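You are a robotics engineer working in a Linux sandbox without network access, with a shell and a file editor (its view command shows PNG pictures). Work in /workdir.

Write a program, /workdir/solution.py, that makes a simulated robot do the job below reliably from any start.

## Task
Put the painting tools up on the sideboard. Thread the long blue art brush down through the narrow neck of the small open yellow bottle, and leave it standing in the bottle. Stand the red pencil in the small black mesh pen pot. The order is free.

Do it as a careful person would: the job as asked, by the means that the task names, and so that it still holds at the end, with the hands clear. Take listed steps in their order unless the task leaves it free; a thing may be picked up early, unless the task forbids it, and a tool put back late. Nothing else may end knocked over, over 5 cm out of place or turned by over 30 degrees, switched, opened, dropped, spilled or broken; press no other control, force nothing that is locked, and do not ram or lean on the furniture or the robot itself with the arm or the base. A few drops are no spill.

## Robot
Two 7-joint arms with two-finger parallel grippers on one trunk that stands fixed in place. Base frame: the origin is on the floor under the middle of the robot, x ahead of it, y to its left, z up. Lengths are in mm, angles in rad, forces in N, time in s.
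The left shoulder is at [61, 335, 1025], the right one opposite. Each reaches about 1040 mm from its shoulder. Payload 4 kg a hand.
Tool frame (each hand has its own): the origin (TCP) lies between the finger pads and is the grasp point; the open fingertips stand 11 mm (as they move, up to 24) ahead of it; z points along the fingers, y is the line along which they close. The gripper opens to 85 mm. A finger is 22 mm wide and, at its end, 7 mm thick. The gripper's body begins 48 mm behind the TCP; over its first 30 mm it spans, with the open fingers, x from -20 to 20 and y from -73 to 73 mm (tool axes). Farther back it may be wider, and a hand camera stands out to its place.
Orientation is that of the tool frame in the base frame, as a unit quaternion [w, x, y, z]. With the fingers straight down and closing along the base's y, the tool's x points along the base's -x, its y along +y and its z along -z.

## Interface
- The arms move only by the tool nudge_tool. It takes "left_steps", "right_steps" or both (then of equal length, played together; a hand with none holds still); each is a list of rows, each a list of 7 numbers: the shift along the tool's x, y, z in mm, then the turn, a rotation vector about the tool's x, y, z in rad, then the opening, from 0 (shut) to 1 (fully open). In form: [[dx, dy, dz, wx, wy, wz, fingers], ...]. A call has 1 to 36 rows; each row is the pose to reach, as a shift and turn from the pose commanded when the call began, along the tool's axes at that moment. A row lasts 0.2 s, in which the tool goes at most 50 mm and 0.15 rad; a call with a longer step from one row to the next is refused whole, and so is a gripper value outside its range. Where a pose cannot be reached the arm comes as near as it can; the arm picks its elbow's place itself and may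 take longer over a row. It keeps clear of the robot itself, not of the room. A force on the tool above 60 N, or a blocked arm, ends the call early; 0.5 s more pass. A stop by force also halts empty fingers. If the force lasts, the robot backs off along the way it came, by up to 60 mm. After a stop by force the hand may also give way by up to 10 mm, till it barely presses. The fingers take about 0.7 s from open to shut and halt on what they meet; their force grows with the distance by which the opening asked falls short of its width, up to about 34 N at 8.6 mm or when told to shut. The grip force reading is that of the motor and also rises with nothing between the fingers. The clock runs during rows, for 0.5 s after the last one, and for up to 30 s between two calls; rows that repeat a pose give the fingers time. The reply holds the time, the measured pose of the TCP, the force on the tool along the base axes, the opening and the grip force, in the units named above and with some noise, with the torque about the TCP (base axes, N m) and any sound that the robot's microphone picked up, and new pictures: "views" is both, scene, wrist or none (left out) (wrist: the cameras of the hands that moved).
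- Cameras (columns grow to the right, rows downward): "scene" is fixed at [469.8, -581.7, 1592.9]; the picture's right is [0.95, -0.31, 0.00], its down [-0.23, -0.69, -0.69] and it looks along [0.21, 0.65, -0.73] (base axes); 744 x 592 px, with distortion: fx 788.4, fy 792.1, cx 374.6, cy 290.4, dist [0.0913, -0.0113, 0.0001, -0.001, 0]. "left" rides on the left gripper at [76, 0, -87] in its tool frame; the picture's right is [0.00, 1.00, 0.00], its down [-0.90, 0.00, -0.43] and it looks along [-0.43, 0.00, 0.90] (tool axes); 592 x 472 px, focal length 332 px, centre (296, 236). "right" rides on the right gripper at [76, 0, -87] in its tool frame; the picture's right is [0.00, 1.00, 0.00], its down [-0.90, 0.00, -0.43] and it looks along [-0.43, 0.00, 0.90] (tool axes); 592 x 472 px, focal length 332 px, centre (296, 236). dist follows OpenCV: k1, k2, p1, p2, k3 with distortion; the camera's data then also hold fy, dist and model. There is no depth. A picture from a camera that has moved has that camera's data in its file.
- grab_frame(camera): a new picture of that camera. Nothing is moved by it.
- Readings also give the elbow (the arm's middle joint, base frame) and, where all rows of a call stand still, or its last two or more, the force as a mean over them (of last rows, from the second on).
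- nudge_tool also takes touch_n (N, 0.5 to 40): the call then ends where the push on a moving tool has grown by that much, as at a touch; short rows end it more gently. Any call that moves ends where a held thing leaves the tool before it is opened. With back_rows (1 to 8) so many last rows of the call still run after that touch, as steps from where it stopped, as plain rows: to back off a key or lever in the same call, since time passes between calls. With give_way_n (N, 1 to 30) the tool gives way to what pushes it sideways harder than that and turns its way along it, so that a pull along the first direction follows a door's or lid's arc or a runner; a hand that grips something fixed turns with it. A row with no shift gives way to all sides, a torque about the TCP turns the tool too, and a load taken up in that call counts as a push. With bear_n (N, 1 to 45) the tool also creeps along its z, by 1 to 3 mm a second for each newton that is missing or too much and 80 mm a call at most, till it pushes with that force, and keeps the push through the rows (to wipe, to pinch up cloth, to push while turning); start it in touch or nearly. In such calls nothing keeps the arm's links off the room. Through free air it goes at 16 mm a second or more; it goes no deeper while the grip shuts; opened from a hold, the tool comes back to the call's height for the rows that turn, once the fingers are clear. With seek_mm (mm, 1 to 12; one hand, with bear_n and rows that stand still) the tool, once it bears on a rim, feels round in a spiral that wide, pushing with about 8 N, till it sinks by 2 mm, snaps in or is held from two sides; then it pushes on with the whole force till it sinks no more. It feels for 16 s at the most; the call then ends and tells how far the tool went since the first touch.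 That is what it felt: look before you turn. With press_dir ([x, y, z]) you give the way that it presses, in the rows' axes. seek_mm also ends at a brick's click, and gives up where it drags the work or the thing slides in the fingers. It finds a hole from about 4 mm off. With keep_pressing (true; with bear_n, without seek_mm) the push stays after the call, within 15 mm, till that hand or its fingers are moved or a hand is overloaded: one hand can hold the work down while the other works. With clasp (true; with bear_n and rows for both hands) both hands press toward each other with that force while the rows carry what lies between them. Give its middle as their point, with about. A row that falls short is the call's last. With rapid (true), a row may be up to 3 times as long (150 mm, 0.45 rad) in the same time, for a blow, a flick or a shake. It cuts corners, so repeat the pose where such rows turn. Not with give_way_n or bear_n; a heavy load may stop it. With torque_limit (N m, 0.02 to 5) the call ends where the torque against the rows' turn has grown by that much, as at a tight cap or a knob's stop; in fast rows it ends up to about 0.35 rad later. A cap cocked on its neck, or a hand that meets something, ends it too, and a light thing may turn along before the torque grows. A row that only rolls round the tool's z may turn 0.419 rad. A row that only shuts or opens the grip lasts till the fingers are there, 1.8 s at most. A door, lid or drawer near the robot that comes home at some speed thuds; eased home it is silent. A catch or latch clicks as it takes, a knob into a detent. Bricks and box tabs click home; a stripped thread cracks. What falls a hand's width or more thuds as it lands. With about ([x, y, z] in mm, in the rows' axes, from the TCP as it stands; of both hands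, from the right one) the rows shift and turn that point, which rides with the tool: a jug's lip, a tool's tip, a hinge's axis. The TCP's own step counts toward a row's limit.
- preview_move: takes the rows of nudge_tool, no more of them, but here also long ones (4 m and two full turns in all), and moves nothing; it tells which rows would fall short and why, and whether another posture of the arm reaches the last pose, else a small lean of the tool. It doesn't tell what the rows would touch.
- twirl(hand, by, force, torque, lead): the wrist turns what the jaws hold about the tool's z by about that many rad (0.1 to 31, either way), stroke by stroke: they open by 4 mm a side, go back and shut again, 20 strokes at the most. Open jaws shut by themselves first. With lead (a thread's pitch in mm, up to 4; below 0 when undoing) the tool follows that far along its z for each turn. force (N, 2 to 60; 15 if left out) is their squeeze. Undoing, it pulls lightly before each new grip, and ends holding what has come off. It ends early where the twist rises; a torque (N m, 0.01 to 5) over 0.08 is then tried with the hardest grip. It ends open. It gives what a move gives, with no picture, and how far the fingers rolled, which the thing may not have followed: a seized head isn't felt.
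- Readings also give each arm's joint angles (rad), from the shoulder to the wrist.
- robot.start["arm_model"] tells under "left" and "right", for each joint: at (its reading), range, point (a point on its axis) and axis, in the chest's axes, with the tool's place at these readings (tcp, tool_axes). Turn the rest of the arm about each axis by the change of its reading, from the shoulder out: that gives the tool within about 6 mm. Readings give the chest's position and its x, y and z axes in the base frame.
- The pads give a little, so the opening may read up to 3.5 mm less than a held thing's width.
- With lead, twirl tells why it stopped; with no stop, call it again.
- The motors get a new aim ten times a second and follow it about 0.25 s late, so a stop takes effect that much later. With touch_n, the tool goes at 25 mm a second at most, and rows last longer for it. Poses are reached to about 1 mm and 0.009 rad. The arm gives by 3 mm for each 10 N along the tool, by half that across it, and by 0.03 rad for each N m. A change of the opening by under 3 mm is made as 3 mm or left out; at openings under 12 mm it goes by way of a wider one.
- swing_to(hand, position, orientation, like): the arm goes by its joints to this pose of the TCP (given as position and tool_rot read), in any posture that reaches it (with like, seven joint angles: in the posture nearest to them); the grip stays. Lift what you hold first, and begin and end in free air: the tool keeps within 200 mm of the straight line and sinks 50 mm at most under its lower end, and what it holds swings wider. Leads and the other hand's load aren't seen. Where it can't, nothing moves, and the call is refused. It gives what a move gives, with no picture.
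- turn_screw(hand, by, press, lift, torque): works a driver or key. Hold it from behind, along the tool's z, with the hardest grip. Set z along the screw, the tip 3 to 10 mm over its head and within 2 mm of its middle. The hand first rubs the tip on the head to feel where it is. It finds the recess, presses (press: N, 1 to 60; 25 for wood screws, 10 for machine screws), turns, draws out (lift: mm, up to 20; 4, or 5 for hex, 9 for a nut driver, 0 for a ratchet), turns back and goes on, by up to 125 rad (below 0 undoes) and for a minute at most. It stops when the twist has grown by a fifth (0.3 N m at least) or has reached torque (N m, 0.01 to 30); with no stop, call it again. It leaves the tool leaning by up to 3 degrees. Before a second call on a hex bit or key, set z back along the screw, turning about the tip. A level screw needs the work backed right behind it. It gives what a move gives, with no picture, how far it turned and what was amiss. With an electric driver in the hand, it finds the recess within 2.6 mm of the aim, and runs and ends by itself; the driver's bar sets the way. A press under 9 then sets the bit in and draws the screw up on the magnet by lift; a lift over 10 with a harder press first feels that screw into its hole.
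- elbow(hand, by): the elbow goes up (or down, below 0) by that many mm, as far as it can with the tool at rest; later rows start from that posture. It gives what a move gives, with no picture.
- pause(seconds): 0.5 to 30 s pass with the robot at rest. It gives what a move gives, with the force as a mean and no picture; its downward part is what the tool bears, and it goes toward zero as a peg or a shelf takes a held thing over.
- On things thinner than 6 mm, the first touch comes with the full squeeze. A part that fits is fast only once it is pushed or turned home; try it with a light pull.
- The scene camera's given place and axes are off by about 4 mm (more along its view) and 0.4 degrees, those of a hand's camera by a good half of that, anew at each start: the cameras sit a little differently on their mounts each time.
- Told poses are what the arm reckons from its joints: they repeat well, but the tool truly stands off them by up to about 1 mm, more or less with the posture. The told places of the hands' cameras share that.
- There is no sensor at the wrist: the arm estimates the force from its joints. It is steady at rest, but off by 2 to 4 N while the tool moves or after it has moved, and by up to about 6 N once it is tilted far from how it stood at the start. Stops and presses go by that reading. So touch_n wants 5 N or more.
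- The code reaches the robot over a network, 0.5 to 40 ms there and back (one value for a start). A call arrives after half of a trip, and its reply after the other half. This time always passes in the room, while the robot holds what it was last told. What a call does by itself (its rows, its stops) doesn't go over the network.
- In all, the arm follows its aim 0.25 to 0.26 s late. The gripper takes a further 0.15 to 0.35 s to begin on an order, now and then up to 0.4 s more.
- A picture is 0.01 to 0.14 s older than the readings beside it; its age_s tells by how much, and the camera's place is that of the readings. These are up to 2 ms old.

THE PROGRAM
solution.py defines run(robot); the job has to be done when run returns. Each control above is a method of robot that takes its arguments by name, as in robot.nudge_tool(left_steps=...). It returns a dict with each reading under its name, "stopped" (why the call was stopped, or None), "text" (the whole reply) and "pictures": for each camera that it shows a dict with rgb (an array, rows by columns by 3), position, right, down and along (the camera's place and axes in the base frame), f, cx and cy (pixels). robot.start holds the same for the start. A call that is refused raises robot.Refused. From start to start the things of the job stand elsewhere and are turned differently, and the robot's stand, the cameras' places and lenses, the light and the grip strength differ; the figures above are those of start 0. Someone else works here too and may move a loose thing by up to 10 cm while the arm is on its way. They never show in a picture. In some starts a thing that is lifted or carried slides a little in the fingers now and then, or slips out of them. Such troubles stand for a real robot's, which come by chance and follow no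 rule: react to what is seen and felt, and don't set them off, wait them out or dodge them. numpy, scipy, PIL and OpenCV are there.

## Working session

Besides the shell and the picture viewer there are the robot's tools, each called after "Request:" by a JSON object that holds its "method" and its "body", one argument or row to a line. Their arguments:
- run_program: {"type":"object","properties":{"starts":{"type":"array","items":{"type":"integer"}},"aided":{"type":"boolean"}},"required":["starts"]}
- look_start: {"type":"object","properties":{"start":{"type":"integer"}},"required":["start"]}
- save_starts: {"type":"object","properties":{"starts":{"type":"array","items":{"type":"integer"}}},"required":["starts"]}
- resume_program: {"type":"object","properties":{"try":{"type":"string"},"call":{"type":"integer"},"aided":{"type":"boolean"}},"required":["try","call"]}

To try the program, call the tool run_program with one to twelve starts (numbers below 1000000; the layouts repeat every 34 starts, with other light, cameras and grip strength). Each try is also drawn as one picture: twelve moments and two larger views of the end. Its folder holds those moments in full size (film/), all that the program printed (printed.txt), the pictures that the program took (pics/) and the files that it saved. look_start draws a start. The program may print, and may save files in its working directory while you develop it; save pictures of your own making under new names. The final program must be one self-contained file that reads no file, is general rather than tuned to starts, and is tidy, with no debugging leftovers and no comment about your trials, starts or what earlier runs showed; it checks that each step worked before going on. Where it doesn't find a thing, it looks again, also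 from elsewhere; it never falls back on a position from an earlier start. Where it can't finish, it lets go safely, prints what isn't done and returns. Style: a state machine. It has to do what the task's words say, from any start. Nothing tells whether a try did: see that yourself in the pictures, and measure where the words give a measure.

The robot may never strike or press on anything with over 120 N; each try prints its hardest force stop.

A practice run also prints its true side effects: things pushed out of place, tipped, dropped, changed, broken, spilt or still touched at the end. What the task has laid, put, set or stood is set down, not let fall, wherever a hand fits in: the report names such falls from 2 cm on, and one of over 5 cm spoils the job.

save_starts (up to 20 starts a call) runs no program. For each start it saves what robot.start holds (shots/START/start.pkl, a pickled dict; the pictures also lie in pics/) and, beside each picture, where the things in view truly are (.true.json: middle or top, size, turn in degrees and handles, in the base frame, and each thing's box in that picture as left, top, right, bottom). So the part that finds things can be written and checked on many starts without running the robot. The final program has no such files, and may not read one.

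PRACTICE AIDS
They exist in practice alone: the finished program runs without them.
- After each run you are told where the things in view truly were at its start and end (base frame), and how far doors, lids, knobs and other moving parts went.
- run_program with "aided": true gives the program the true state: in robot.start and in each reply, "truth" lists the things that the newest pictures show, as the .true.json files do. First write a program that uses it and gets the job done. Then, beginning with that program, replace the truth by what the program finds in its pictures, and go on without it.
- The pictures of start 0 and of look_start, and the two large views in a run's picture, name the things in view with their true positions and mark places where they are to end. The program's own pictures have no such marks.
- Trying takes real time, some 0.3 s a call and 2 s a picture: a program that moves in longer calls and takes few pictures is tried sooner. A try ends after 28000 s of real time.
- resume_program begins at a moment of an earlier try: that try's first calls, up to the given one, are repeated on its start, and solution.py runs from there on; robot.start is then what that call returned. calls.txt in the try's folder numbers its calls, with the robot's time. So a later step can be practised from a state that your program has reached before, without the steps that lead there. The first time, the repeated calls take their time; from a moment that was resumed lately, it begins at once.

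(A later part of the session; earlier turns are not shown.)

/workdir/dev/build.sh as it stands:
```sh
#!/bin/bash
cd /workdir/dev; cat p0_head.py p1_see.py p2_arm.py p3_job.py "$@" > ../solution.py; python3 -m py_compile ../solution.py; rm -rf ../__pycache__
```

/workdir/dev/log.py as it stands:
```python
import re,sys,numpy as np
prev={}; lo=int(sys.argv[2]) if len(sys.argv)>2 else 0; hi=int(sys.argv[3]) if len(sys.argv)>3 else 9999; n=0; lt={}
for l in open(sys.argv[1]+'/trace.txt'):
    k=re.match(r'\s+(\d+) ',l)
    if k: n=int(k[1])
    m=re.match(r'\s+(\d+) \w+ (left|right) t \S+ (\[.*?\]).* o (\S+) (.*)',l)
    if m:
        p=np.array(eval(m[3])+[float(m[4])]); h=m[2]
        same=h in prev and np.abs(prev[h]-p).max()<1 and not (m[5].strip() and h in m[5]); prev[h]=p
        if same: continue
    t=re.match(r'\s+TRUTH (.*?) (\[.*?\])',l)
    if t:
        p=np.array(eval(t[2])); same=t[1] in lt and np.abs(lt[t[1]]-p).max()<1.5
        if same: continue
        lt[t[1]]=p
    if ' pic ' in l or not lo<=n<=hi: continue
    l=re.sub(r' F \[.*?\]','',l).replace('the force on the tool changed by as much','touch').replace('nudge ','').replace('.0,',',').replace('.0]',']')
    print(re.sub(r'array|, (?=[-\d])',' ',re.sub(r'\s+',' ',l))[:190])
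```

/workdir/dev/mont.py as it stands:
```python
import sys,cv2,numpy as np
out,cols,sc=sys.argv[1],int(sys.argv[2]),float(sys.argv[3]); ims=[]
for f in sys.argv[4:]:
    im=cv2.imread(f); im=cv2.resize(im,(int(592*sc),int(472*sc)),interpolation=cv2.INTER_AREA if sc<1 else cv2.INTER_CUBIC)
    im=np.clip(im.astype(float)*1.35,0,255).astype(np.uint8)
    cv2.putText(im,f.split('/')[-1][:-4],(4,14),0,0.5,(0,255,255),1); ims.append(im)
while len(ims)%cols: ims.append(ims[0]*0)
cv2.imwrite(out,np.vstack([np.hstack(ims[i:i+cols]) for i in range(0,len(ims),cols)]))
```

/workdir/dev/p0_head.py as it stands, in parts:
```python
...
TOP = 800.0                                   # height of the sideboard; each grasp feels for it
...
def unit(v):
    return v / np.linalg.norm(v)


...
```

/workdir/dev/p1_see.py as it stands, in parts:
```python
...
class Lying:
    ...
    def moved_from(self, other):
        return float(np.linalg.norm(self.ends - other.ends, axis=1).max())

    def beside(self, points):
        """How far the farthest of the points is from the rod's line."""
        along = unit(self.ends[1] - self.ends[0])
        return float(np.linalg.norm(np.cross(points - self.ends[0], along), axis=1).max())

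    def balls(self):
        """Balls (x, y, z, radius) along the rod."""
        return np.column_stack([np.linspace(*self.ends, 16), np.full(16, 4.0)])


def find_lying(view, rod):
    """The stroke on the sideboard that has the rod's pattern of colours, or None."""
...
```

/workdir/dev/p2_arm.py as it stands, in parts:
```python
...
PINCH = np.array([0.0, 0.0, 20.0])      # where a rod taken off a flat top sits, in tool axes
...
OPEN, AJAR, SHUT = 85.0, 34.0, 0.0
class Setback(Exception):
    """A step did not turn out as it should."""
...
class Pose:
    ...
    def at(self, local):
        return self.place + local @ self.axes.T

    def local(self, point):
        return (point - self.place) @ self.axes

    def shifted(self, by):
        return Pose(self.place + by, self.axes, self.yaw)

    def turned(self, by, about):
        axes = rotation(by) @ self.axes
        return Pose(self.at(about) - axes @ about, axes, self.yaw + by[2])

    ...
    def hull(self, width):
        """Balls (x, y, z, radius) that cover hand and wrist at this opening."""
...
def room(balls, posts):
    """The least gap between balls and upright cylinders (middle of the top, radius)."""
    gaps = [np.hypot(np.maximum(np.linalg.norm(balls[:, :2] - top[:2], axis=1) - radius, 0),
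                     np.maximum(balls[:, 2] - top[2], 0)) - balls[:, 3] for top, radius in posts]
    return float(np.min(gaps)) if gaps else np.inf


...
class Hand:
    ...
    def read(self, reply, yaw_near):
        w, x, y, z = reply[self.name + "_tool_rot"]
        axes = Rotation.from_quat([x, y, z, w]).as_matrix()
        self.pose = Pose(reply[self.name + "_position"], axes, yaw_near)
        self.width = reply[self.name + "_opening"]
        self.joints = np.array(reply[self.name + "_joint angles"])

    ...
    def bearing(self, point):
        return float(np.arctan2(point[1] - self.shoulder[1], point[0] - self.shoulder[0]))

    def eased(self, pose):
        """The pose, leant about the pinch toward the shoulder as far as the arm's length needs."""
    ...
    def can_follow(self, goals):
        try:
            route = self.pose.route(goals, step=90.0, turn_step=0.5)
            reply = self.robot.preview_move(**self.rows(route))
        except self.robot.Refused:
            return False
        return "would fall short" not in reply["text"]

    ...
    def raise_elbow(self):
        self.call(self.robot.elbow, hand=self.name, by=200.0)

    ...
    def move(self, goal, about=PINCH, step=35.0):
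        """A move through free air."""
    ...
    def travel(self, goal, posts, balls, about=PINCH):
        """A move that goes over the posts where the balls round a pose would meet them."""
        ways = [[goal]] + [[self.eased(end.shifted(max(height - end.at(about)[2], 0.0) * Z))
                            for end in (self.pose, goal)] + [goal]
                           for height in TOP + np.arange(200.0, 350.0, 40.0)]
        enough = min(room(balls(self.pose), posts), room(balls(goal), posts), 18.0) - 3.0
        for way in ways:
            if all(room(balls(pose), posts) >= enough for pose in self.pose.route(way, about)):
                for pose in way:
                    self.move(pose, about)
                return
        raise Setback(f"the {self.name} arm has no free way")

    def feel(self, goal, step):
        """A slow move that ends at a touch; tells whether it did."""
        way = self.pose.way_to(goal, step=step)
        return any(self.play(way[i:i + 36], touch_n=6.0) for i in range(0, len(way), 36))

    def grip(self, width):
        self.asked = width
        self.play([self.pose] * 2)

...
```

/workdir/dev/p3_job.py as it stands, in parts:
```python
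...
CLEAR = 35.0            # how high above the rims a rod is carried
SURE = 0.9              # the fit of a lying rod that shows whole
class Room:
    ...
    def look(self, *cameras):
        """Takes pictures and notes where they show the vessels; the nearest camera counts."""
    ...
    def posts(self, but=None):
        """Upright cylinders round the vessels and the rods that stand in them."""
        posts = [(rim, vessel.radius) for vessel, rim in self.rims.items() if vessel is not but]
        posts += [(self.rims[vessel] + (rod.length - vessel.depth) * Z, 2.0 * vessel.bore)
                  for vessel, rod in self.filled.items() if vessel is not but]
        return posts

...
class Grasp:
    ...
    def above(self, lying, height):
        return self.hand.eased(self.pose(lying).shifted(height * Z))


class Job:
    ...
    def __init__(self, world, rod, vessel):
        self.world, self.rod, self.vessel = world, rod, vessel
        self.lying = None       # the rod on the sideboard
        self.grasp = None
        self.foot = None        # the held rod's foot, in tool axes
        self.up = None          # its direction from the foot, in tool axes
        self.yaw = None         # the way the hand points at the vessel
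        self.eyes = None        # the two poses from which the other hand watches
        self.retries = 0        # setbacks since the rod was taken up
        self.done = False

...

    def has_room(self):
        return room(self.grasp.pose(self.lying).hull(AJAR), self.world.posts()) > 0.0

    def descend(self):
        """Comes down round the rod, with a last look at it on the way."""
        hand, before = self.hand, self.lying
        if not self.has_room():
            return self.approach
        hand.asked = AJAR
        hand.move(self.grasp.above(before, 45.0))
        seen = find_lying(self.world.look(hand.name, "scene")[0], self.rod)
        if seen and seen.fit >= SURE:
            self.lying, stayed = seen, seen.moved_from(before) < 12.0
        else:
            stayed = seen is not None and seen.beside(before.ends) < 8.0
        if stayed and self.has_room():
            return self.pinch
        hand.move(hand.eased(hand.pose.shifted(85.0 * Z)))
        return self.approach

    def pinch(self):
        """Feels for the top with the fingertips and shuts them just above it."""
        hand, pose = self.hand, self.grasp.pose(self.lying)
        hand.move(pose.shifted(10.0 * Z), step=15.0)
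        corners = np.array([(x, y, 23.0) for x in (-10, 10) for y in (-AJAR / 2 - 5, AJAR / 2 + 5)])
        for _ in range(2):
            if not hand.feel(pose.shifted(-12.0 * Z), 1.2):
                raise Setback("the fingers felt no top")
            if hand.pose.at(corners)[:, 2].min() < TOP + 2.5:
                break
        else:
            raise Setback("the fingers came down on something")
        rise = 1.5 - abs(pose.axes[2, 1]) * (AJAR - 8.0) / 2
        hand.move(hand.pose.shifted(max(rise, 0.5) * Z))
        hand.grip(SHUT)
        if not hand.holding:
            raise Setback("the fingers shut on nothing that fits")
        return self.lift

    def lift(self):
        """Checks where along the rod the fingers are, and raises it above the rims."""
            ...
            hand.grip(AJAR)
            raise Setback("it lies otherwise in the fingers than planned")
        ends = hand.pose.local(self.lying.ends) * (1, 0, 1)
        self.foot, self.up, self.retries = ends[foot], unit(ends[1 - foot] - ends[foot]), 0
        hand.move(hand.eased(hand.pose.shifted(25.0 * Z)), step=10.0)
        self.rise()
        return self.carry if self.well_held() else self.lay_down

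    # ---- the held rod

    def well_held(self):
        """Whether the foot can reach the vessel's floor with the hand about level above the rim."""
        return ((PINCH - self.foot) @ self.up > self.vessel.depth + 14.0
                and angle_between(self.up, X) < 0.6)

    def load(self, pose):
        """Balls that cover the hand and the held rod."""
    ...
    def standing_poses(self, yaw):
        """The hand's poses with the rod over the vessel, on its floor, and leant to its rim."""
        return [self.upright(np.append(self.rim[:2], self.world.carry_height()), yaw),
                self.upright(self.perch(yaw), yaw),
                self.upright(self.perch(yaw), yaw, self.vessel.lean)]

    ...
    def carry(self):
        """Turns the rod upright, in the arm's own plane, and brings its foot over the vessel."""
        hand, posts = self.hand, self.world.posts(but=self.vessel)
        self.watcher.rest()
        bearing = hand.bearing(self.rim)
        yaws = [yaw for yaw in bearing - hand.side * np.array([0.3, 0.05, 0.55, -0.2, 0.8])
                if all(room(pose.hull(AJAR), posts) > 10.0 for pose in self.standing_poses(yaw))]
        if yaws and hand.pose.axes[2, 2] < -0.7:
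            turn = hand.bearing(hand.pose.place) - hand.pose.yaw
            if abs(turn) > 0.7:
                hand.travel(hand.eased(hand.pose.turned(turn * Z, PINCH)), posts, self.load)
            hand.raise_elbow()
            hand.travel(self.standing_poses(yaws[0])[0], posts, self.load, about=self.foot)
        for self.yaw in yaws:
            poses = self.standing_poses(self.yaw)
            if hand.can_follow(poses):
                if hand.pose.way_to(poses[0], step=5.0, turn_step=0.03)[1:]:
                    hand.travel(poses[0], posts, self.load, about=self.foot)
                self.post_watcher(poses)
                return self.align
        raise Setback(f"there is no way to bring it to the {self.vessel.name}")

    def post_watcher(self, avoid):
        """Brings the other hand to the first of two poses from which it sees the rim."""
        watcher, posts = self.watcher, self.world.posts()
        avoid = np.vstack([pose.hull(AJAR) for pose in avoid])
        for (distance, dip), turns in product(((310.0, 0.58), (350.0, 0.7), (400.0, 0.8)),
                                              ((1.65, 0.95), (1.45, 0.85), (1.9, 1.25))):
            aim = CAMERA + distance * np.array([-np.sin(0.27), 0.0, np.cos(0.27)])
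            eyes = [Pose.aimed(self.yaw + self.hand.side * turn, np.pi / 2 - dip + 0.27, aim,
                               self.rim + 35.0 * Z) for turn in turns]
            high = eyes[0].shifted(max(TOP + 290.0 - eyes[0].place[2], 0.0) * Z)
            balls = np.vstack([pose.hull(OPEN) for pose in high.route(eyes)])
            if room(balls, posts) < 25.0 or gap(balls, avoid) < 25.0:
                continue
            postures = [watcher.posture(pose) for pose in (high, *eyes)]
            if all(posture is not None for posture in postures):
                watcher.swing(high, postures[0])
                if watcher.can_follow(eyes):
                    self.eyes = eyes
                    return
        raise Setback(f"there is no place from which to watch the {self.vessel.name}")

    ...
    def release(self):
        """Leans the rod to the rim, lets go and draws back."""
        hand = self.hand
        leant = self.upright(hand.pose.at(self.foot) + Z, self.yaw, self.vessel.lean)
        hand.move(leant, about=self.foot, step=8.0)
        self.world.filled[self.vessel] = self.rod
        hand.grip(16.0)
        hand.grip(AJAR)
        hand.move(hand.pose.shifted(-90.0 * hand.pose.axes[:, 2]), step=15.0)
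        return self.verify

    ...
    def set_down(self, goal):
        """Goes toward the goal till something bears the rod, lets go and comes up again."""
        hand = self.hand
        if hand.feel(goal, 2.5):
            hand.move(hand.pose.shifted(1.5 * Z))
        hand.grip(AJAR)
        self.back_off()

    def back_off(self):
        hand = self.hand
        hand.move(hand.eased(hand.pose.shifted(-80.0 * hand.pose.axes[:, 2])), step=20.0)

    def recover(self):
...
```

```bash
cd /workdir; python3 dev/sum.py runs/006* | cut -c1-400; grep -h -A3 "STATE .* lift" runs/006*/trace.txt | grep find_ly | uniq | head -20; python3 dev/log.py runs/006_start6 8 22 | cut -c1-120; ls runs/006_start6/pics/*.png | head -16 | xargs -n1 basename | tr '\n' ' '
```

```text
006_start1 PICK PUT (0.92) PICK PUT (1.00) chk (1.00) chk (1.00)
     t 184.2 n 115 elbow 381 628 1088 q5 1.6 [('pen', '80', '[803.0, 974.0]'), ('art', '81', '[804.0, 1028.0]')]
006_start18 PICK PUT (0.96) PICK PUT (1.00) chk (1.00) chk (1.00)
     t 181.2 n 115 elbow 513 613 1014 q5 1.4 [('pen', '78', '[803.0, 973.0]'), ('art', '81', '[804.0, 1028.0]')]
006_start2 PICK car <22 The pencil: it left the fingers.> rec loc app des {35 pencil moved [-54  78   0]} app des pin lif PUT (0.96) PICK PUT (1.00) chk (1.00) chk (1.00)
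     t 215.8 n 146 elbow 378 662 1004 q5 1.6 [('pen', '80', '[803.0, 974.0]'), ('art', '82', '[804.0, 1028.0]')]
006_start26 loc app des {11 pencil moved [37 36  0]} app des pin lif PUT (0.92) PICK PUT (1.00) chk (1.00) chk (1.00)
     t 189.3 n 127 elbow 340 668 966 q5 1.7 [('pen', '80', '[803.0, 974.0]'), ('art', '80', '[804.0, 1027.0]')]
006_start3 PICK PUT (0.96) loc app des {65 art brush moved [-35 -46   0]} app des pin lif PUT (1.00) chk (1.00) chk (1.00)
     t 188.8 n 127 elbow 370 629 1082 q5 1.5 [('pen', '78', '[804.0, 974.0]'), ('art', '84', '[804.0, 1029.0]')]
006_start6 loc app des {11 pencil moved [ 71 -17   0]} app des pin lif <28 The pencil: it lies otherwise in the fingers than planned.> rec PICK <51 The pencil: it lies otherwise in the fingers than planned.> rec PICK <74 The pencil: it lies otherwise in the fingers than planned.> rec PICK <97 The pencil: it lies otherwise in the fingers than planned.> rec PICK <120 The pencil: it lies otherwise in
     t 722.8 n 479 elbow 336 505 1155 q5 1.6 [('pen', '0', '[800.0, 808.0]'), ('art', '81', '[804.0, 1028.0]')]
       find_lying ([[593.6, -117.3], [765.6, -115.7]], 0.82)
       find_lying ([[586.0, 170.8], [810.9, 167.7]], 0.93)
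       find_lying ([[595.7, -20.9], [767.7, -19.1]], 0.8)
       find_lying ([[589.5, 271.2], [814.5, 272.3]], 0.93)
       find_lying ([[594.2, -118.5], [766.2, -115.9]], 0.77)
       find_lying ([[579.5, -4.1], [581.5, -176.1]], 0.72)
       find_lying ([[585.9, 170.7], [810.9, 171.4]], 0.94)
       find_lying ([[678.5, -137.2], [850.4, -144.3]], 0.81)
       find_lying ([[636.7, 118.1], [861.7, 114.4]], 0.92)
       find_lying ([[596.9, -122.3], [768.9, -122.5]], 0.83)
       find_lying ([[552.2, 136.0], [776.6, 119.6]], 0.95)
       find_lying ([[639.6, -237.5], [811.6, -236.1]], 0.81)
       find_lying ([[640.7, -238.6], [812.7, -236.5]], 0.8)
       find_lying ([[639.8, -238.4], [811.8, -236.5]], 0.81)
       find_lying ([[639.9, -238.1], [811.9, -235.9]], 0.81)
       find_lying ([[640.4, -239.1], [812.4, -236.0]], 0.8)
       find_lying ([[640.5, -240.3], [812.4, -235.7]], 0.8)
       find_lying ([[639.9, -241.5], [811.8, -236.1]], 0.8)
       find_lying ([[640.0, -242.1], [811.9, -235.9]], 0.8)
       find_lying ([[586.8, 71.5], [811.8, 72.3]], 0.93)
 8 right t 21.8 [624.3 -228.2 954] q [0.2 0.7 0.1 1.1 -0.1 1.3 3] el [324 -275 1348] o 85.3 
 find_lying ([[594.8 -220.5], [766.8 -219.9]] 0.98) 
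STATE pencil descend 
 11 right t 24.3 [632 -220 869.7] q [0.2 0.8 -0.1 1.2 0.1 1.1 2.9] el [358 -289 1319] o 34.6 
 TRUTH pencil [751 -237 804] 0.0 0 [800 808] 
 find_lying ([[665.1 -237.3], [837.1 -236.4]] 0.93) 
 14 right t 25.9 [632.5 -220.6 955.4] q [0.1 0.7 -0.1 1.1 0.1 1.3 2.9] el [336 -296 1340] o 34.6 
STATE pencil approach 
 16 right t 27.6 [685.5 -237.7 952.8] q [0.1 0.9 -0.1 0.8 0.1 1.5 3] el [379 -299 1298] o 85.3 
 find_lying ([[666.1 -237.3], [838.1 -236.4]] 0.98) 
STATE pencil descend 
 19 right t 29.7 [687.3 -237 868.9] q [0.1 0.9 -0.1 1 0.1 1.2 3] el [394 -297 1279] o 33.8 
 find_lying ([[665.5 -237.1], [837.5 -236.4]] 0.97) 
STATE pencil pinch 
 22 right t 31.5 [686.9 -236.7 834.1] q [0.1 1 -0.1 1 0.1 1.2 3] el [404 -296 1264] o 33.8 
000_left.png 000_right.png 000_scene.png 005_scene.png 006_left.png 007_right.png 012_right.png 013_scene.png 015_right.png 016_scene.png 020_right.png 021_scene.png 023_right.png 024_scene.png 030_right.png 031_scene.png 
```

```bash
cd /workdir; python3 dev/mont.py dev/o.png 2 1 runs/006_start6/pics/030_right.png $(ls runs/006_start1/pics/*right.png | sed -n 5p) $(ls runs/006_start1/pics/*left.png | sed -n 16p) $(ls runs/006_start1/pics/*left.png | sed -n 17p); python3 dev/log.py runs/006_start2 16 60 | grep -v -e nearest -e find_ | cut -c1-150
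```

```text
 16 right t 31.0 [632.4 -118.9 824.5] q [0.4 0.9 0 1.1 -0 1.1 2.8] el [372 -214 1282] o 34.6 
 17 right t 32.5 [632.4 -118.9 824.8] q [0.4 0.9 0 1.1 -0 1.1 2.8] el [372 -214 1282] o 7.0 
 TRUTH pencil [680 -118 804] 0.0 2 [800 808] 
STATE pencil lift 
 20 right t 34.2 [632.1 -119.3 849.5] q [0.4 0.9 0 1.1 -0 1.1 2.8] el [365 -218 1292] o 7.0 
 TRUTH pencil [680 -119 829] 0.0 2 [825 833] 
 21 right t 36.1 [631.9 -119.5 954] q [0.4 0.8 0 1 -0 1.4 2.8] el [343 -230 1320] o 7.0 
 TRUTH pencil [680 -119 933] 0.0 2 [929 938] 
STATE pencil carry 
 22 left t 39.6 [510.2 274.7 1160] q [-0.1 -0.2 -0 2.1 -0.5 0.5 0.6] el [-28 331 1436] o 85.1 stopped in row 16 (right hand): the held thing left the 
 22 right t 39.6 [631.9 -120 953.6] q [0.5 0.8 0.4 1 -0.3 1.4 1.2] el [329 -183 1313] o 0.0 stopped in row 16 (right hand): the held thing left the to
 TRUTH pencil [632 -167 804] -89.0 18 [799 809] 
SAY The pencil: it left the fingers. 
STATE pencil recover 
 23 right t 41.0 [631.9 -119.9 953.5] q [0.5 0.8 0.4 1 -0.3 1.4 1.2] el [329 -183 1313] o 33.9 
 24 right t 42.5 [631.7 -120.1 1033.2] q [0.5 0.8 0.4 0.7 -0.3 1.6 1.1] el [328 -195 1320] o 33.9 
STATE pencil locate 
 25 right t 43.6 [632.2 -120.4 1100.1] q [0.4 0.8 0.4 0.4 -0.3 1.9 1.1] el [348 -206 1305] o 33.9 
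 26 right t 45.3 [632.2 -120.4 1100.2] q [0.4 0.8 0.4 0.4 -0.3 1.9 1.1] el [349 -206 1305] o 84.8 
 27 swing right t 50.2 [509.7 -274.9 1160.2] q [0 -0.2 0 2.1 -0.5 0.5 0.6] el [-28 -336 1436] o 84.8 
 standing_fit 0.0 
STATE pencil approach 
 32 right t 56.4 [629.6 -116.6 953.3] q [0.4 0.8 0.1 1 -0 1.4 1.3] el [341 -223 1319] o 84.8 
STATE pencil descend 
 35 right t 58.8 [632.3 -119.9 869.1] q [0.4 0.9 0 1.1 -0 1.2 1.3] el [359 -220 1300] o 33.9 
 TRUTH pencil [578 -89 804] -90.0 18 [799 809] 
 38 right t 60.6 [632.3 -119.7 954.6] q [0.4 0.8 0 1 -0 1.4 1.3] el [341 -229 1321] o 33.9 
STATE pencil approach 
 40 right t 62.0 [578.3 -41.9 953.6] q [0.5 0.7 0.1 1.1 -0 1.3 1.1] el [309 -190 1334] o 85.1 
STATE pencil descend 
 43 right t 63.9 [580.3 -41.8 869.1] q [0.5 0.8 0 1.2 -0 1.1 1.1] el [331 -178 1309] o 33.9 
STATE pencil pinch 
 46 right t 65.8 [578.7 -41.5 833.7] q [0.5 0.9 0 1.2 -0 1.1 1.1] el [340 -175 1298] o 33.9 
 47 right t 69.2 [578.9 -41.2 823.4] q [0.5 0.9 0 1.2 -0 1 1.1] el [343 -172 1294] o 33.9 stopped in row 14 (right hand): touch as was asked; the 
 48 right t 70.1 [579 -41.1 824.4] q [0.5 0.9 0 1.2 -0 1 1.1] el [343 -172 1294] o 33.9 
 49 right t 71.4 [579 -41.1 824.4] q [0.5 0.9 0 1.2 -0 1 1.1] el [343 -172 1294] o 6.7 
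STATE pencil lift 
 52 right t 73.2 [578.7 -41.5 850.1] q [0.5 0.8 0 1.2 -0 1.1 1.1] el [335 -177 1304] o 6.7 
 TRUTH pencil [579 -89 830] -90.0 25 [825 835] 
 53 right t 75.1 [578.7 -41.6 952.9] q [0.5 0.8 0 1 -0 1.3 1.1] el [312 -192 1332] o 6.7 
 TRUTH pencil [579 -89 933] -90.0 25 [927 938] 
STATE pencil carry 
 TRUTH pencil [536 -65 932] -150.0 25 [927 938] 
 56 right t 83.0 [735.9 -238.5 1070] q [-0.9 1.3 -1.4 2 0.1 -0.7 1.2] el [316 -643 1142] o 6.7 
 TRUTH pencil [754 -230 1022] -23.0 90 [936 1108] 
 58 swing left t 89.7 [682.2 -43.8 1089.6] q [0.2 0.7 -0 1.5 1.6 -0.9 -1.1] el [318 291 1355] o 85.1 
STATE pencil align 
 60 left t 91.0 [682.7 -42.7 1003.8] q [0.2 0.8 -0 1.5 1.4 -0.9 -0.8] el [359 287 1318] o 85.1 
```

View /workdir/dev/o.png

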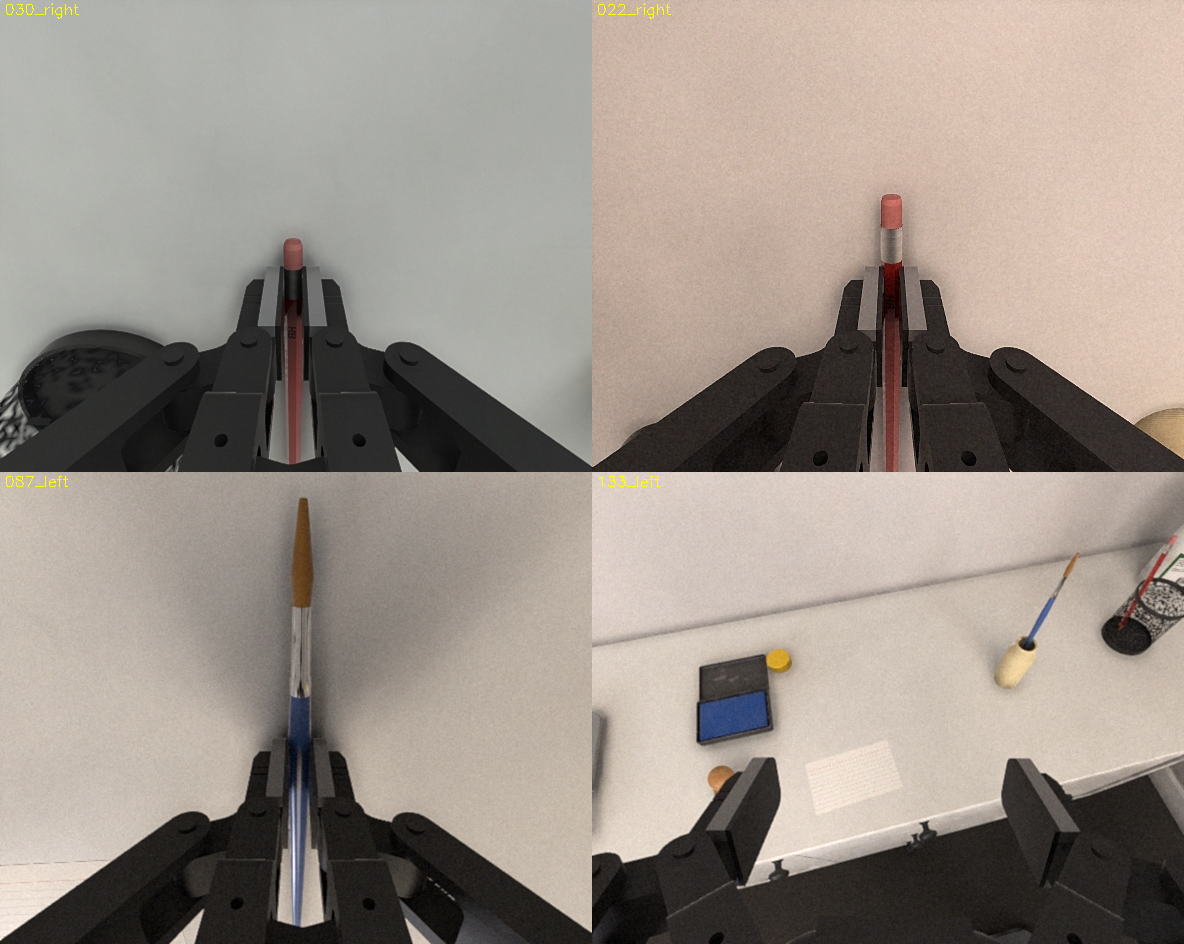

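```bash
cd /workdir/dev; python3 - <<'E'
s=open('p3_job.py').read()
a=s.index('    def has_room(self):'); b=s.index('    # ---- the held rod')
s=s[:a]+'''    def has_room(self):
        return room(self.grasp.pose(self.lying).hull(AJAR), self.world.posts()) > 0.0

    def has_moved(self):
        """Takes a close look at the rod. A doubt that a look from above has settled is dropped."""
        before = self.lying
        seen = find_lying(self.world.look(self.hand.name, "scene")[0], self.rod)
        if seen and seen.fit >= SURE:
            if seen.moved_from(before) < 12.0:
                self.lying = seen
                return False
        elif seen and seen.beside(before.ends) < 8.0 and seen.moved_from(before) < CLEAR:
            return False
        doubted, self.doubted = self.doubted, before
        return doubted is None or doubted.moved_from(before) > 10.0

    def descend(self):
        """Comes down round the rod, with a look at it on the way."""
        if not self.has_room():
            return self.approach
        self.hand.asked = AJAR
        self.hand.move(self.grasp.above(self.lying, 45.0))
        if self.has_moved() or not self.has_room():
            self.back_off()
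            return self.approach
        return self.pinch

    def pinch(self):
        """Feels for the top with the fingertips and shuts them just above it."""
        hand, pose = self.hand, self.grasp.pose(self.lying)
        hand.move(pose.shifted(12.0 * Z), step=15.0)
        corners = np.array([(x, y, 23.0) for x in (-10, 10) for y in (-AJAR / 2 - 5, AJAR / 2 + 5)])
        for _ in range(2):
            if not hand.feel(pose.shifted(-12.0 * Z), 1.2):
                raise Setback("the fingers felt no top")
            if hand.pose.at(corners)[:, 2].min() < TOP + 2.5:
                break
        else:
            raise Setback("the fingers came down on something")
        rise = 1.5 - abs(pose.axes[2, 1]) * (AJAR - 8.0) / 2
        hand.move(hand.pose.shifted(max(rise, 0.5) * Z))
        if self.has_moved():
            self.back_off(130.0)
            return self.approach
        hand.grip(SHUT)
        if not hand.holding:
            raise Setback("the fingers shut on nothing that fits")
        return self.lift

    def lift(self):
        """Notes how the rod lies in the fingers and raises it above the rims."""
        hand, foot = self.hand, self.grasp.foot
        ends = hand.pose.local(self.lying.ends) * (1, 0, 1)
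        self.foot, self.up = ends[foot], unit(ends[1 - foot] - ends[foot])
        self.doubted, self.retries = None, 0
        hand.move(hand.eased(hand.pose.shifted(25.0 * Z)), step=10.0)
        self.rise()
        return self.carry if self.well_held() else self.lay_down

'''+s[b:]
s=s.replace('''    def back_off(self):
        hand = self.hand
        hand.move(hand.eased(hand.pose.shifted(-80.0 * hand.pose.axes[:, 2])), step=20.0)
''','''    def back_off(self, by=85.0):
        hand = self.hand
        hand.move(hand.eased(hand.pose.shifted(-by * hand.pose.axes[:, 2])), step=18.0)
''')
s=s.replace('''        hand.move(hand.pose.shifted(-90.0 * hand.pose.axes[:, 2]), step=15.0)
''','''        self.back_off()
''')
s=s.replace('''        self.grasp = None
        self.foot = None ''','''        self.doubted = None     # where it lay when a close look last failed to confirm that
        self.grasp = None
        self.foot = None ''')
a=s.index('        bearing = hand.bearing(self.rim)\n'); b=s.index('    def post_watcher')
s=s[:a]+'''        bearing = hand.bearing(self.rim)
        if hand.pose.axes[2, 2] < -0.7:
            turn = hand.bearing(hand.pose.place) - hand.pose.yaw
            if abs(turn) > 0.7:
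                hand.travel(hand.eased(hand.pose.turned(turn * Z, PINCH)), posts, self.load)
            hand.raise_elbow()
            hand.travel(self.standing_poses(bearing)[0], posts, self.load, about=self.foot)
        for inward in (0.3, 0.05, 0.55, -0.2, 0.8):
            self.yaw = bearing - hand.side * inward
            poses = self.standing_poses(self.yaw)
            if all(room(pose.hull(AJAR), posts) > 10.0 for pose in poses) and hand.can_follow(poses):
                hand.travel(poses[0], posts, self.load, about=self.foot)
                self.post_watcher(poses)
                return self.align
        raise Setback(f"there is no way to bring it to the {self.vessel.name}")

'''+s[b:]
open('p3_job.py','w').write(s)
s=open('p2_arm.py').read()
s=s.replace('''        enough = min(room(balls(self.pose), posts), room(balls(goal), posts), 18.0) - 3.0
''','''        enough = min(room(balls(self.pose), posts), max(room(balls(goal), posts), 3.0), 18.0) - 3.0
''')
open('p2_arm.py','w').write(s)
E
./build.sh p9_dev.py
```

```text
(no output)
```

Request:
{"method": "run_program", "body": {
  "starts": [6,2,4,5,7,8,9,10],
  "aided": true
}}

```text
start 6: the program ran to its end; ended at 370 s after 229 calls; force stops 0; side effects: none; picture: runs/007_start6/film.png
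truly, at the start (base frame, mm): pencil middle [680.0, -220.0, 804.0], turned 0.0 degrees; pen pot middle [750.0, -320.0, 849.0], turned 0.0 degrees; art brush middle [700.0, 70.0, 805.0], turned 0.0 degrees; gum bottle middle [720.0, -80.0, 847.0], turned 0.0 degrees; index card middle [620.0, 200.0, 800.0], turned -86.0 degrees; sponge middle [630.0, -500.0, 816.0]; rubber stamp middle [640.0, 360.0, 839.0], turned -80.0 degrees
truly, at the end (base frame, mm): pencil middle [778.0, -310.0, 889.0], turned -163.0 degrees; pen pot middle [750.0, -320.0, 849.0], turned 0.0 degrees; art brush middle [725.0, -87.0, 916.0], turned -48.0 degrees; gum bottle middle [718.0, -80.0, 847.0], turned 0.0 degrees; rubber stamp middle [640.0, 360.0, 839.0], turned -80.0 degrees; index card middle [620.0, 201.0, 800.0], turned -86.0 degrees; spray bottle trigger middle [844.0, -506.0, 1025.0], turned to -0.0 degrees (shut 0.0, open 20.0); sponge middle [630.0, -500.0, 816.0]; ink pad middle [790.0, 360.0, 808.0], turned -90.0 degrees
truly, parts that move: spray bottle trigger turns from 0 (shut) to 20 (open) degrees: -0 at the start, -0 to -0 on the way, -0 at the end; top sideboard drawer slides from 0 (shut) to 308 (open) mm: 0 at the start, 0 to 0 on the way, 0 at the end; right sideboard door turns from 0 (shut) to 108 (open) degrees: 0 at the start, 0 to 0 on the way, 0 at the end; middle sideboard drawer slides from 0 (shut) to 308 (open) mm: 0 at the start, 0 to 0 on the way, 0 at the end
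The art brush: the right arm fell short.
The art brush: the right arm fell short.
The art brush: the right arm fell short.
The art brush: the right arm fell short.
Done: the pencil stands in the pen pot.
Done: the art brush stands in the yellow bottle.

start 2: the program ran to its end; ended at 186 s after 117 calls; force stops 0; side effects: none; picture: runs/007_start2/film.png
truly, at the start (base frame, mm): pencil middle [680.0, -120.0, 804.0], turned 0.0 degrees; pen pot middle [750.0, -220.0, 849.0], turned 0.0 degrees; art brush middle [700.0, 170.0, 805.0], turned 0.0 degrees; gum bottle middle [720.0, 20.0, 847.0], turned 0.0 degrees; index card middle [620.0, 300.0, 800.0], turned -86.0 degrees
truly, at the end (base frame, mm): pencil middle [778.0, -207.0, 889.0], turned -155.0 degrees; pen pot middle [751.0, -220.0, 849.0], turned 0.0 degrees; art brush middle [727.0, 14.0, 916.0], turned -41.0 degrees; gum bottle middle [720.0, 21.0, 847.0], turned 0.0 degrees; index card middle [620.0, 300.0, 800.0], turned -86.0 degrees; spray bottle trigger middle [844.0, -406.0, 1025.0], turned to -0.0 degrees (shut 0.0, open 20.0); sponge middle [630.0, -400.0, 816.0]; rubber stamp middle [640.0, 460.0, 839.0], turned -80.0 degrees; spray bottle middle [850.0, -370.0, 935.0], turned 80.0 degrees
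truly, parts that move: spray bottle trigger turns from 0 (shut) to 20 (open) degrees: -0 at the start, -0 to -0 on the way, -0 at the end; top sideboard drawer slides from 0 (shut) to 308 (open) mm: 0 at the start, 0 to 0 on the way, 0 at the end; right sideboard door turns from 0 (shut) to 108 (open) degrees: 0 at the start, 0 to 0 on the way, 0 at the end; middle sideboard drawer slides from 0 (shut) to 308 (open) mm: 0 at the start, 0 to 0 on the way, 0 at the end
Done: the pencil stands in the pen pot.
Done: the art brush stands in the yellow bottle.

start 4: the program ran to its end; ended at 186 s after 117 calls; force stops 0; side effects: none; picture: runs/007_start4/film.png
truly, at the start (base frame, mm): pencil middle [680.0, -120.0, 804.0], turned 0.0 degrees; pen pot middle [750.0, -220.0, 849.0], turned 0.0 degrees; art brush middle [700.0, 170.0, 805.0], turned 0.0 degrees; gum bottle middle [720.0, 20.0, 847.0], turned 0.0 degrees
truly, at the end (base frame, mm): pencil middle [778.0, -208.0, 889.0], turned -158.0 degrees; pen pot middle [750.0, -220.0, 849.0], turned 0.0 degrees; art brush middle [728.0, 13.0, 913.0], turned -45.0 degrees; gum bottle middle [719.0, 21.0, 847.0], turned 0.0 degrees; index card middle [620.0, 300.0, 800.0], turned -86.0 degrees; spray bottle trigger middle [844.0, -406.0, 1025.0], turned to -0.0 degrees (shut 0.0, open 20.0); sponge middle [630.0, -400.0, 816.0]; rubber stamp middle [640.0, 460.0, 839.0], turned -80.0 degrees; spray bottle middle [850.0, -370.0, 935.0], turned 80.0 degrees
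truly, parts that move: spray bottle trigger turns from 0 (shut) to 20 (open) degrees: -0 at the start, -0 to -0 on the way, -0 at the end; top sideboard drawer slides from 0 (shut) to 308 (open) mm: 0 at the start, 0 to 0 on the way, 0 at the end; right sideboard door turns from 0 (shut) to 108 (open) degrees: 0 at the start, 0 to 0 on the way, 0 at the end; middle sideboard drawer slides from 0 (shut) to 308 (open) mm: 0 at the start, 0 to 0 on the way, 0 at the end
Done: the pencil stands in the pen pot.
Done: the art brush stands in the yellow bottle.

start 5: the program ran to its end; ended at 195 s after 129 calls; force stops 0; side effects: none; picture: runs/007_start5/film.png
truly, at the start (base frame, mm): pencil middle [680.0, -120.0, 804.0], turned 0.0 degrees; pen pot middle [750.0, -220.0, 849.0], turned 0.0 degrees; art brush middle [700.0, 170.0, 805.0], turned 0.0 degrees; gum bottle middle [720.0, 20.0, 847.0], turned 0.0 degrees
truly, at the end (base frame, mm): pencil middle [778.0, -208.0, 889.0], turned -156.0 degrees; pen pot middle [750.0, -220.0, 849.0], turned 0.0 degrees; art brush middle [728.0, 13.0, 916.0], turned -36.0 degrees; gum bottle middle [721.0, 21.0, 847.0], turned 0.0 degrees; index card middle [620.0, 300.0, 800.0], turned -86.0 degrees; spray bottle trigger middle [844.0, -406.0, 1025.0], turned to -0.0 degrees (shut 0.0, open 20.0); sponge middle [630.0, -400.0, 816.0]; rubber stamp middle [640.0, 460.0, 839.0], turned -80.0 degrees; spray bottle middle [850.0, -370.0, 935.0], turned 80.0 degrees
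truly, parts that move: spray bottle trigger turns from 0 (shut) to 20 (open) degrees: -0 at the start, -0 to -0 on the way, -0 at the end; top sideboard drawer slides from 0 (shut) to 308 (open) mm: 0 at the start, 0 to 0 on the way, 0 at the end; right sideboard door turns from 0 (shut) to 108 (open) degrees: 0 at the start, 0 to 0 on the way, 0 at the end; middle sideboard drawer slides from 0 (shut) to 308 (open) mm: 0 at the start, 0 to 0 on the way, 0 at the end
Done: the pencil stands in the pen pot.
Done: the art brush stands in the yellow bottle.

start 7: the program ran to its end; ended at 185 s after 117 calls; force stops 0; side effects: none; picture: runs/007_start7/film.png
truly, at the start (base frame, mm): pencil middle [680.0, -120.0, 804.0], turned 0.0 degrees; pen pot middle [750.0, -220.0, 849.0], turned 0.0 degrees; art brush middle [700.0, 170.0, 805.0], turned 0.0 degrees; gum bottle middle [720.0, 20.0, 847.0], turned 0.0 degrees; sponge middle [630.0, -400.0, 816.0]
truly, at the end (base frame, mm): pencil middle [777.0, -205.0, 889.0], turned -142.0 degrees; pen pot middle [750.0, -220.0, 849.0], turned 0.0 degrees; art brush middle [727.0, 15.0, 916.0], turned -35.0 degrees; gum bottle middle [720.0, 21.0, 847.0], turned 0.0 degrees; index card middle [620.0, 300.0, 800.0], turned -86.0 degrees; spray bottle trigger middle [844.0, -406.0, 1025.0], turned to -0.0 degrees (shut 0.0, open 20.0); sponge middle [630.0, -400.0, 816.0]; rubber stamp middle [640.0, 460.0, 839.0], turned -80.0 degrees; spray bottle middle [850.0, -370.0, 935.0], turned 80.0 degrees
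truly, parts that move: spray bottle trigger turns from 0 (shut) to 20 (open) degrees: -0 at the start, -0 to -0 on the way, -0 at the end; top sideboard drawer slides from 0 (shut) to 308 (open) mm: 0 at the start, 0 to 0 on the way, 0 at the end; right sideboard door turns from 0 (shut) to 108 (open) degrees: 0 at the start, 0 to 0 on the way, 0 at the end; middle sideboard drawer slides from 0 (shut) to 308 (open) mm: 0 at the start, 0 to 0 on the way, 0 at the end
Done: the pencil stands in the pen pot.
Done: the art brush stands in the yellow bottle.

start 8: the program ran to its end; ended at 226 s after 153 calls; force stops 0; side effects: none; picture: runs/007_start8/film.png
truly, at the start (base frame, mm): pencil middle [680.0, -70.0, 804.0], turned 0.0 degrees; pen pot middle [750.0, -170.0, 849.0], turned 0.0 degrees; art brush middle [700.0, 220.0, 805.0], turned 0.0 degrees; gum bottle middle [720.0, 70.0, 847.0], turned 0.0 degrees; sponge middle [630.0, -350.0, 816.0]; index card middle [620.0, 350.0, 800.0], turned -86.0 degrees
truly, at the end (base frame, mm): pencil middle [777.0, -154.0, 889.0], turned -149.0 degrees; pen pot middle [750.0, -170.0, 849.0], turned 0.0 degrees; art brush middle [728.0, 66.0, 916.0], turned -31.0 degrees; gum bottle middle [720.0, 70.0, 847.0], turned 0.0 degrees; spray bottle trigger middle [844.0, -356.0, 1025.0], turned to -0.0 degrees (shut 0.0, open 20.0); sponge middle [630.0, -350.0, 816.0]; index card middle [620.0, 350.0, 800.0], turned -86.0 degrees; rubber stamp middle [640.0, 510.0, 839.0], turned -80.0 degrees; spray bottle middle [850.0, -320.0, 935.0], turned 80.0 degrees
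truly, parts that move: spray bottle trigger turns from 0 (shut) to 20 (open) degrees: -0 at the start, -0 to -0 on the way, -0 at the end; top sideboard drawer slides from 0 (shut) to 308 (open) mm: 0 at the start, 0 to 0 on the way, 0 at the end; right sideboard door turns from 0 (shut) to 108 (open) degrees: 0 at the start, 0 to 0 on the way, 0 at the end; middle sideboard drawer slides from 0 (shut) to 308 (open) mm: 0 at the start, 0 to 0 on the way, 0 at the end
The pencil: it left the fingers.
Done: the pencil stands in the pen pot.
Done: the art brush stands in the yellow bottle.

start 9: the program ran to its end; ended at 206 s after 147 calls; force stops 0; side effects: none; picture: runs/007_start9/film.png
truly, at the start (base frame, mm): pencil middle [680.0, -170.0, 804.0], turned 0.0 degrees; pen pot middle [750.0, -270.0, 849.0], turned 0.0 degrees; art brush middle [700.0, 120.0, 805.0], turned 0.0 degrees; gum bottle middle [720.0, -30.0, 847.0], turned 0.0 degrees; index card middle [620.0, 250.0, 800.0], turned -86.0 degrees
truly, at the end (base frame, mm): pencil middle [778.0, -260.0, 889.0], turned 21.0 degrees; pen pot middle [750.0, -270.0, 849.0], turned 0.0 degrees; art brush middle [730.0, -38.0, 914.0], turned -40.0 degrees; gum bottle middle [721.0, -30.0, 847.0], turned 0.0 degrees; index card middle [620.0, 250.0, 800.0], turned -86.0 degrees; rubber stamp middle [640.0, 410.0, 839.0], turned -80.0 degrees; spray bottle trigger middle [844.0, -456.0, 1025.0], turned to -0.0 degrees (shut 0.0, open 20.0); sponge middle [630.0, -450.0, 816.0]
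truly, parts that move: spray bottle trigger turns from 0 (shut) to 20 (open) degrees: -0 at the start, -0 to -0 on the way, -0 at the end; top sideboard drawer slides from 0 (shut) to 308 (open) mm: 0 at the start, 0 to 0 on the way, 0 at the end; middle sideboard drawer slides from 0 (shut) to 308 (open) mm: 0 at the start, 0 to 0 on the way, 0 at the end
The pencil: it does not show clearly.
Done: the pencil stands in the pen pot.
Done: the art brush stands in the yellow bottle.

start 10: the program ran to its end; ended at 189 s after 117 calls; force stops 0; side effects: none; picture: runs/007_start10/film.png
truly, at the start (base frame, mm): pencil middle [680.0, -120.0, 804.0], turned 0.0 degrees; pen pot middle [750.0, -220.0, 849.0], turned 0.0 degrees; art brush middle [700.0, 170.0, 805.0], turned 0.0 degrees; gum bottle middle [720.0, 20.0, 847.0], turned 0.0 degrees
truly, at the end (base frame, mm): pencil middle [778.0, -207.0, 889.0], turned -154.0 degrees; pen pot middle [750.0, -220.0, 849.0], turned 0.0 degrees; art brush middle [727.0, 15.0, 916.0], turned -36.0 degrees; gum bottle middle [720.0, 20.0, 847.0], turned 0.0 degrees; index card middle [620.0, 300.0, 800.0], turned -86.0 degrees; spray bottle trigger middle [844.0, -406.0, 1025.0], turned to -0.0 degrees (shut 0.0, open 20.0); sponge middle [630.0, -400.0, 816.0]; rubber stamp middle [640.0, 460.0, 839.0], turned -80.0 degrees; spray bottle middle [850.0, -370.0, 935.0], turned 80.0 degrees
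truly, parts that move: spray bottle trigger turns from 0 (shut) to 20 (open) degrees: -0 at the start, -0 to -0 on the way, -0 at the end; top sideboard drawer slides from 0 (shut) to 308 (open) mm: 0 at the start, 0 to 0 on the way, 0 at the end; right sideboard door turns from 0 (shut) to 108 (open) degrees: 0 at the start, 0 to 0 on the way, 0 at the end; middle sideboard drawer slides from 0 (shut) to 308 (open) mm: 0 at the start, 0 to 0 on the way, 0 at the end
Done: the pencil stands in the pen pot.
Done: the art brush stands in the yellow bottle.
```

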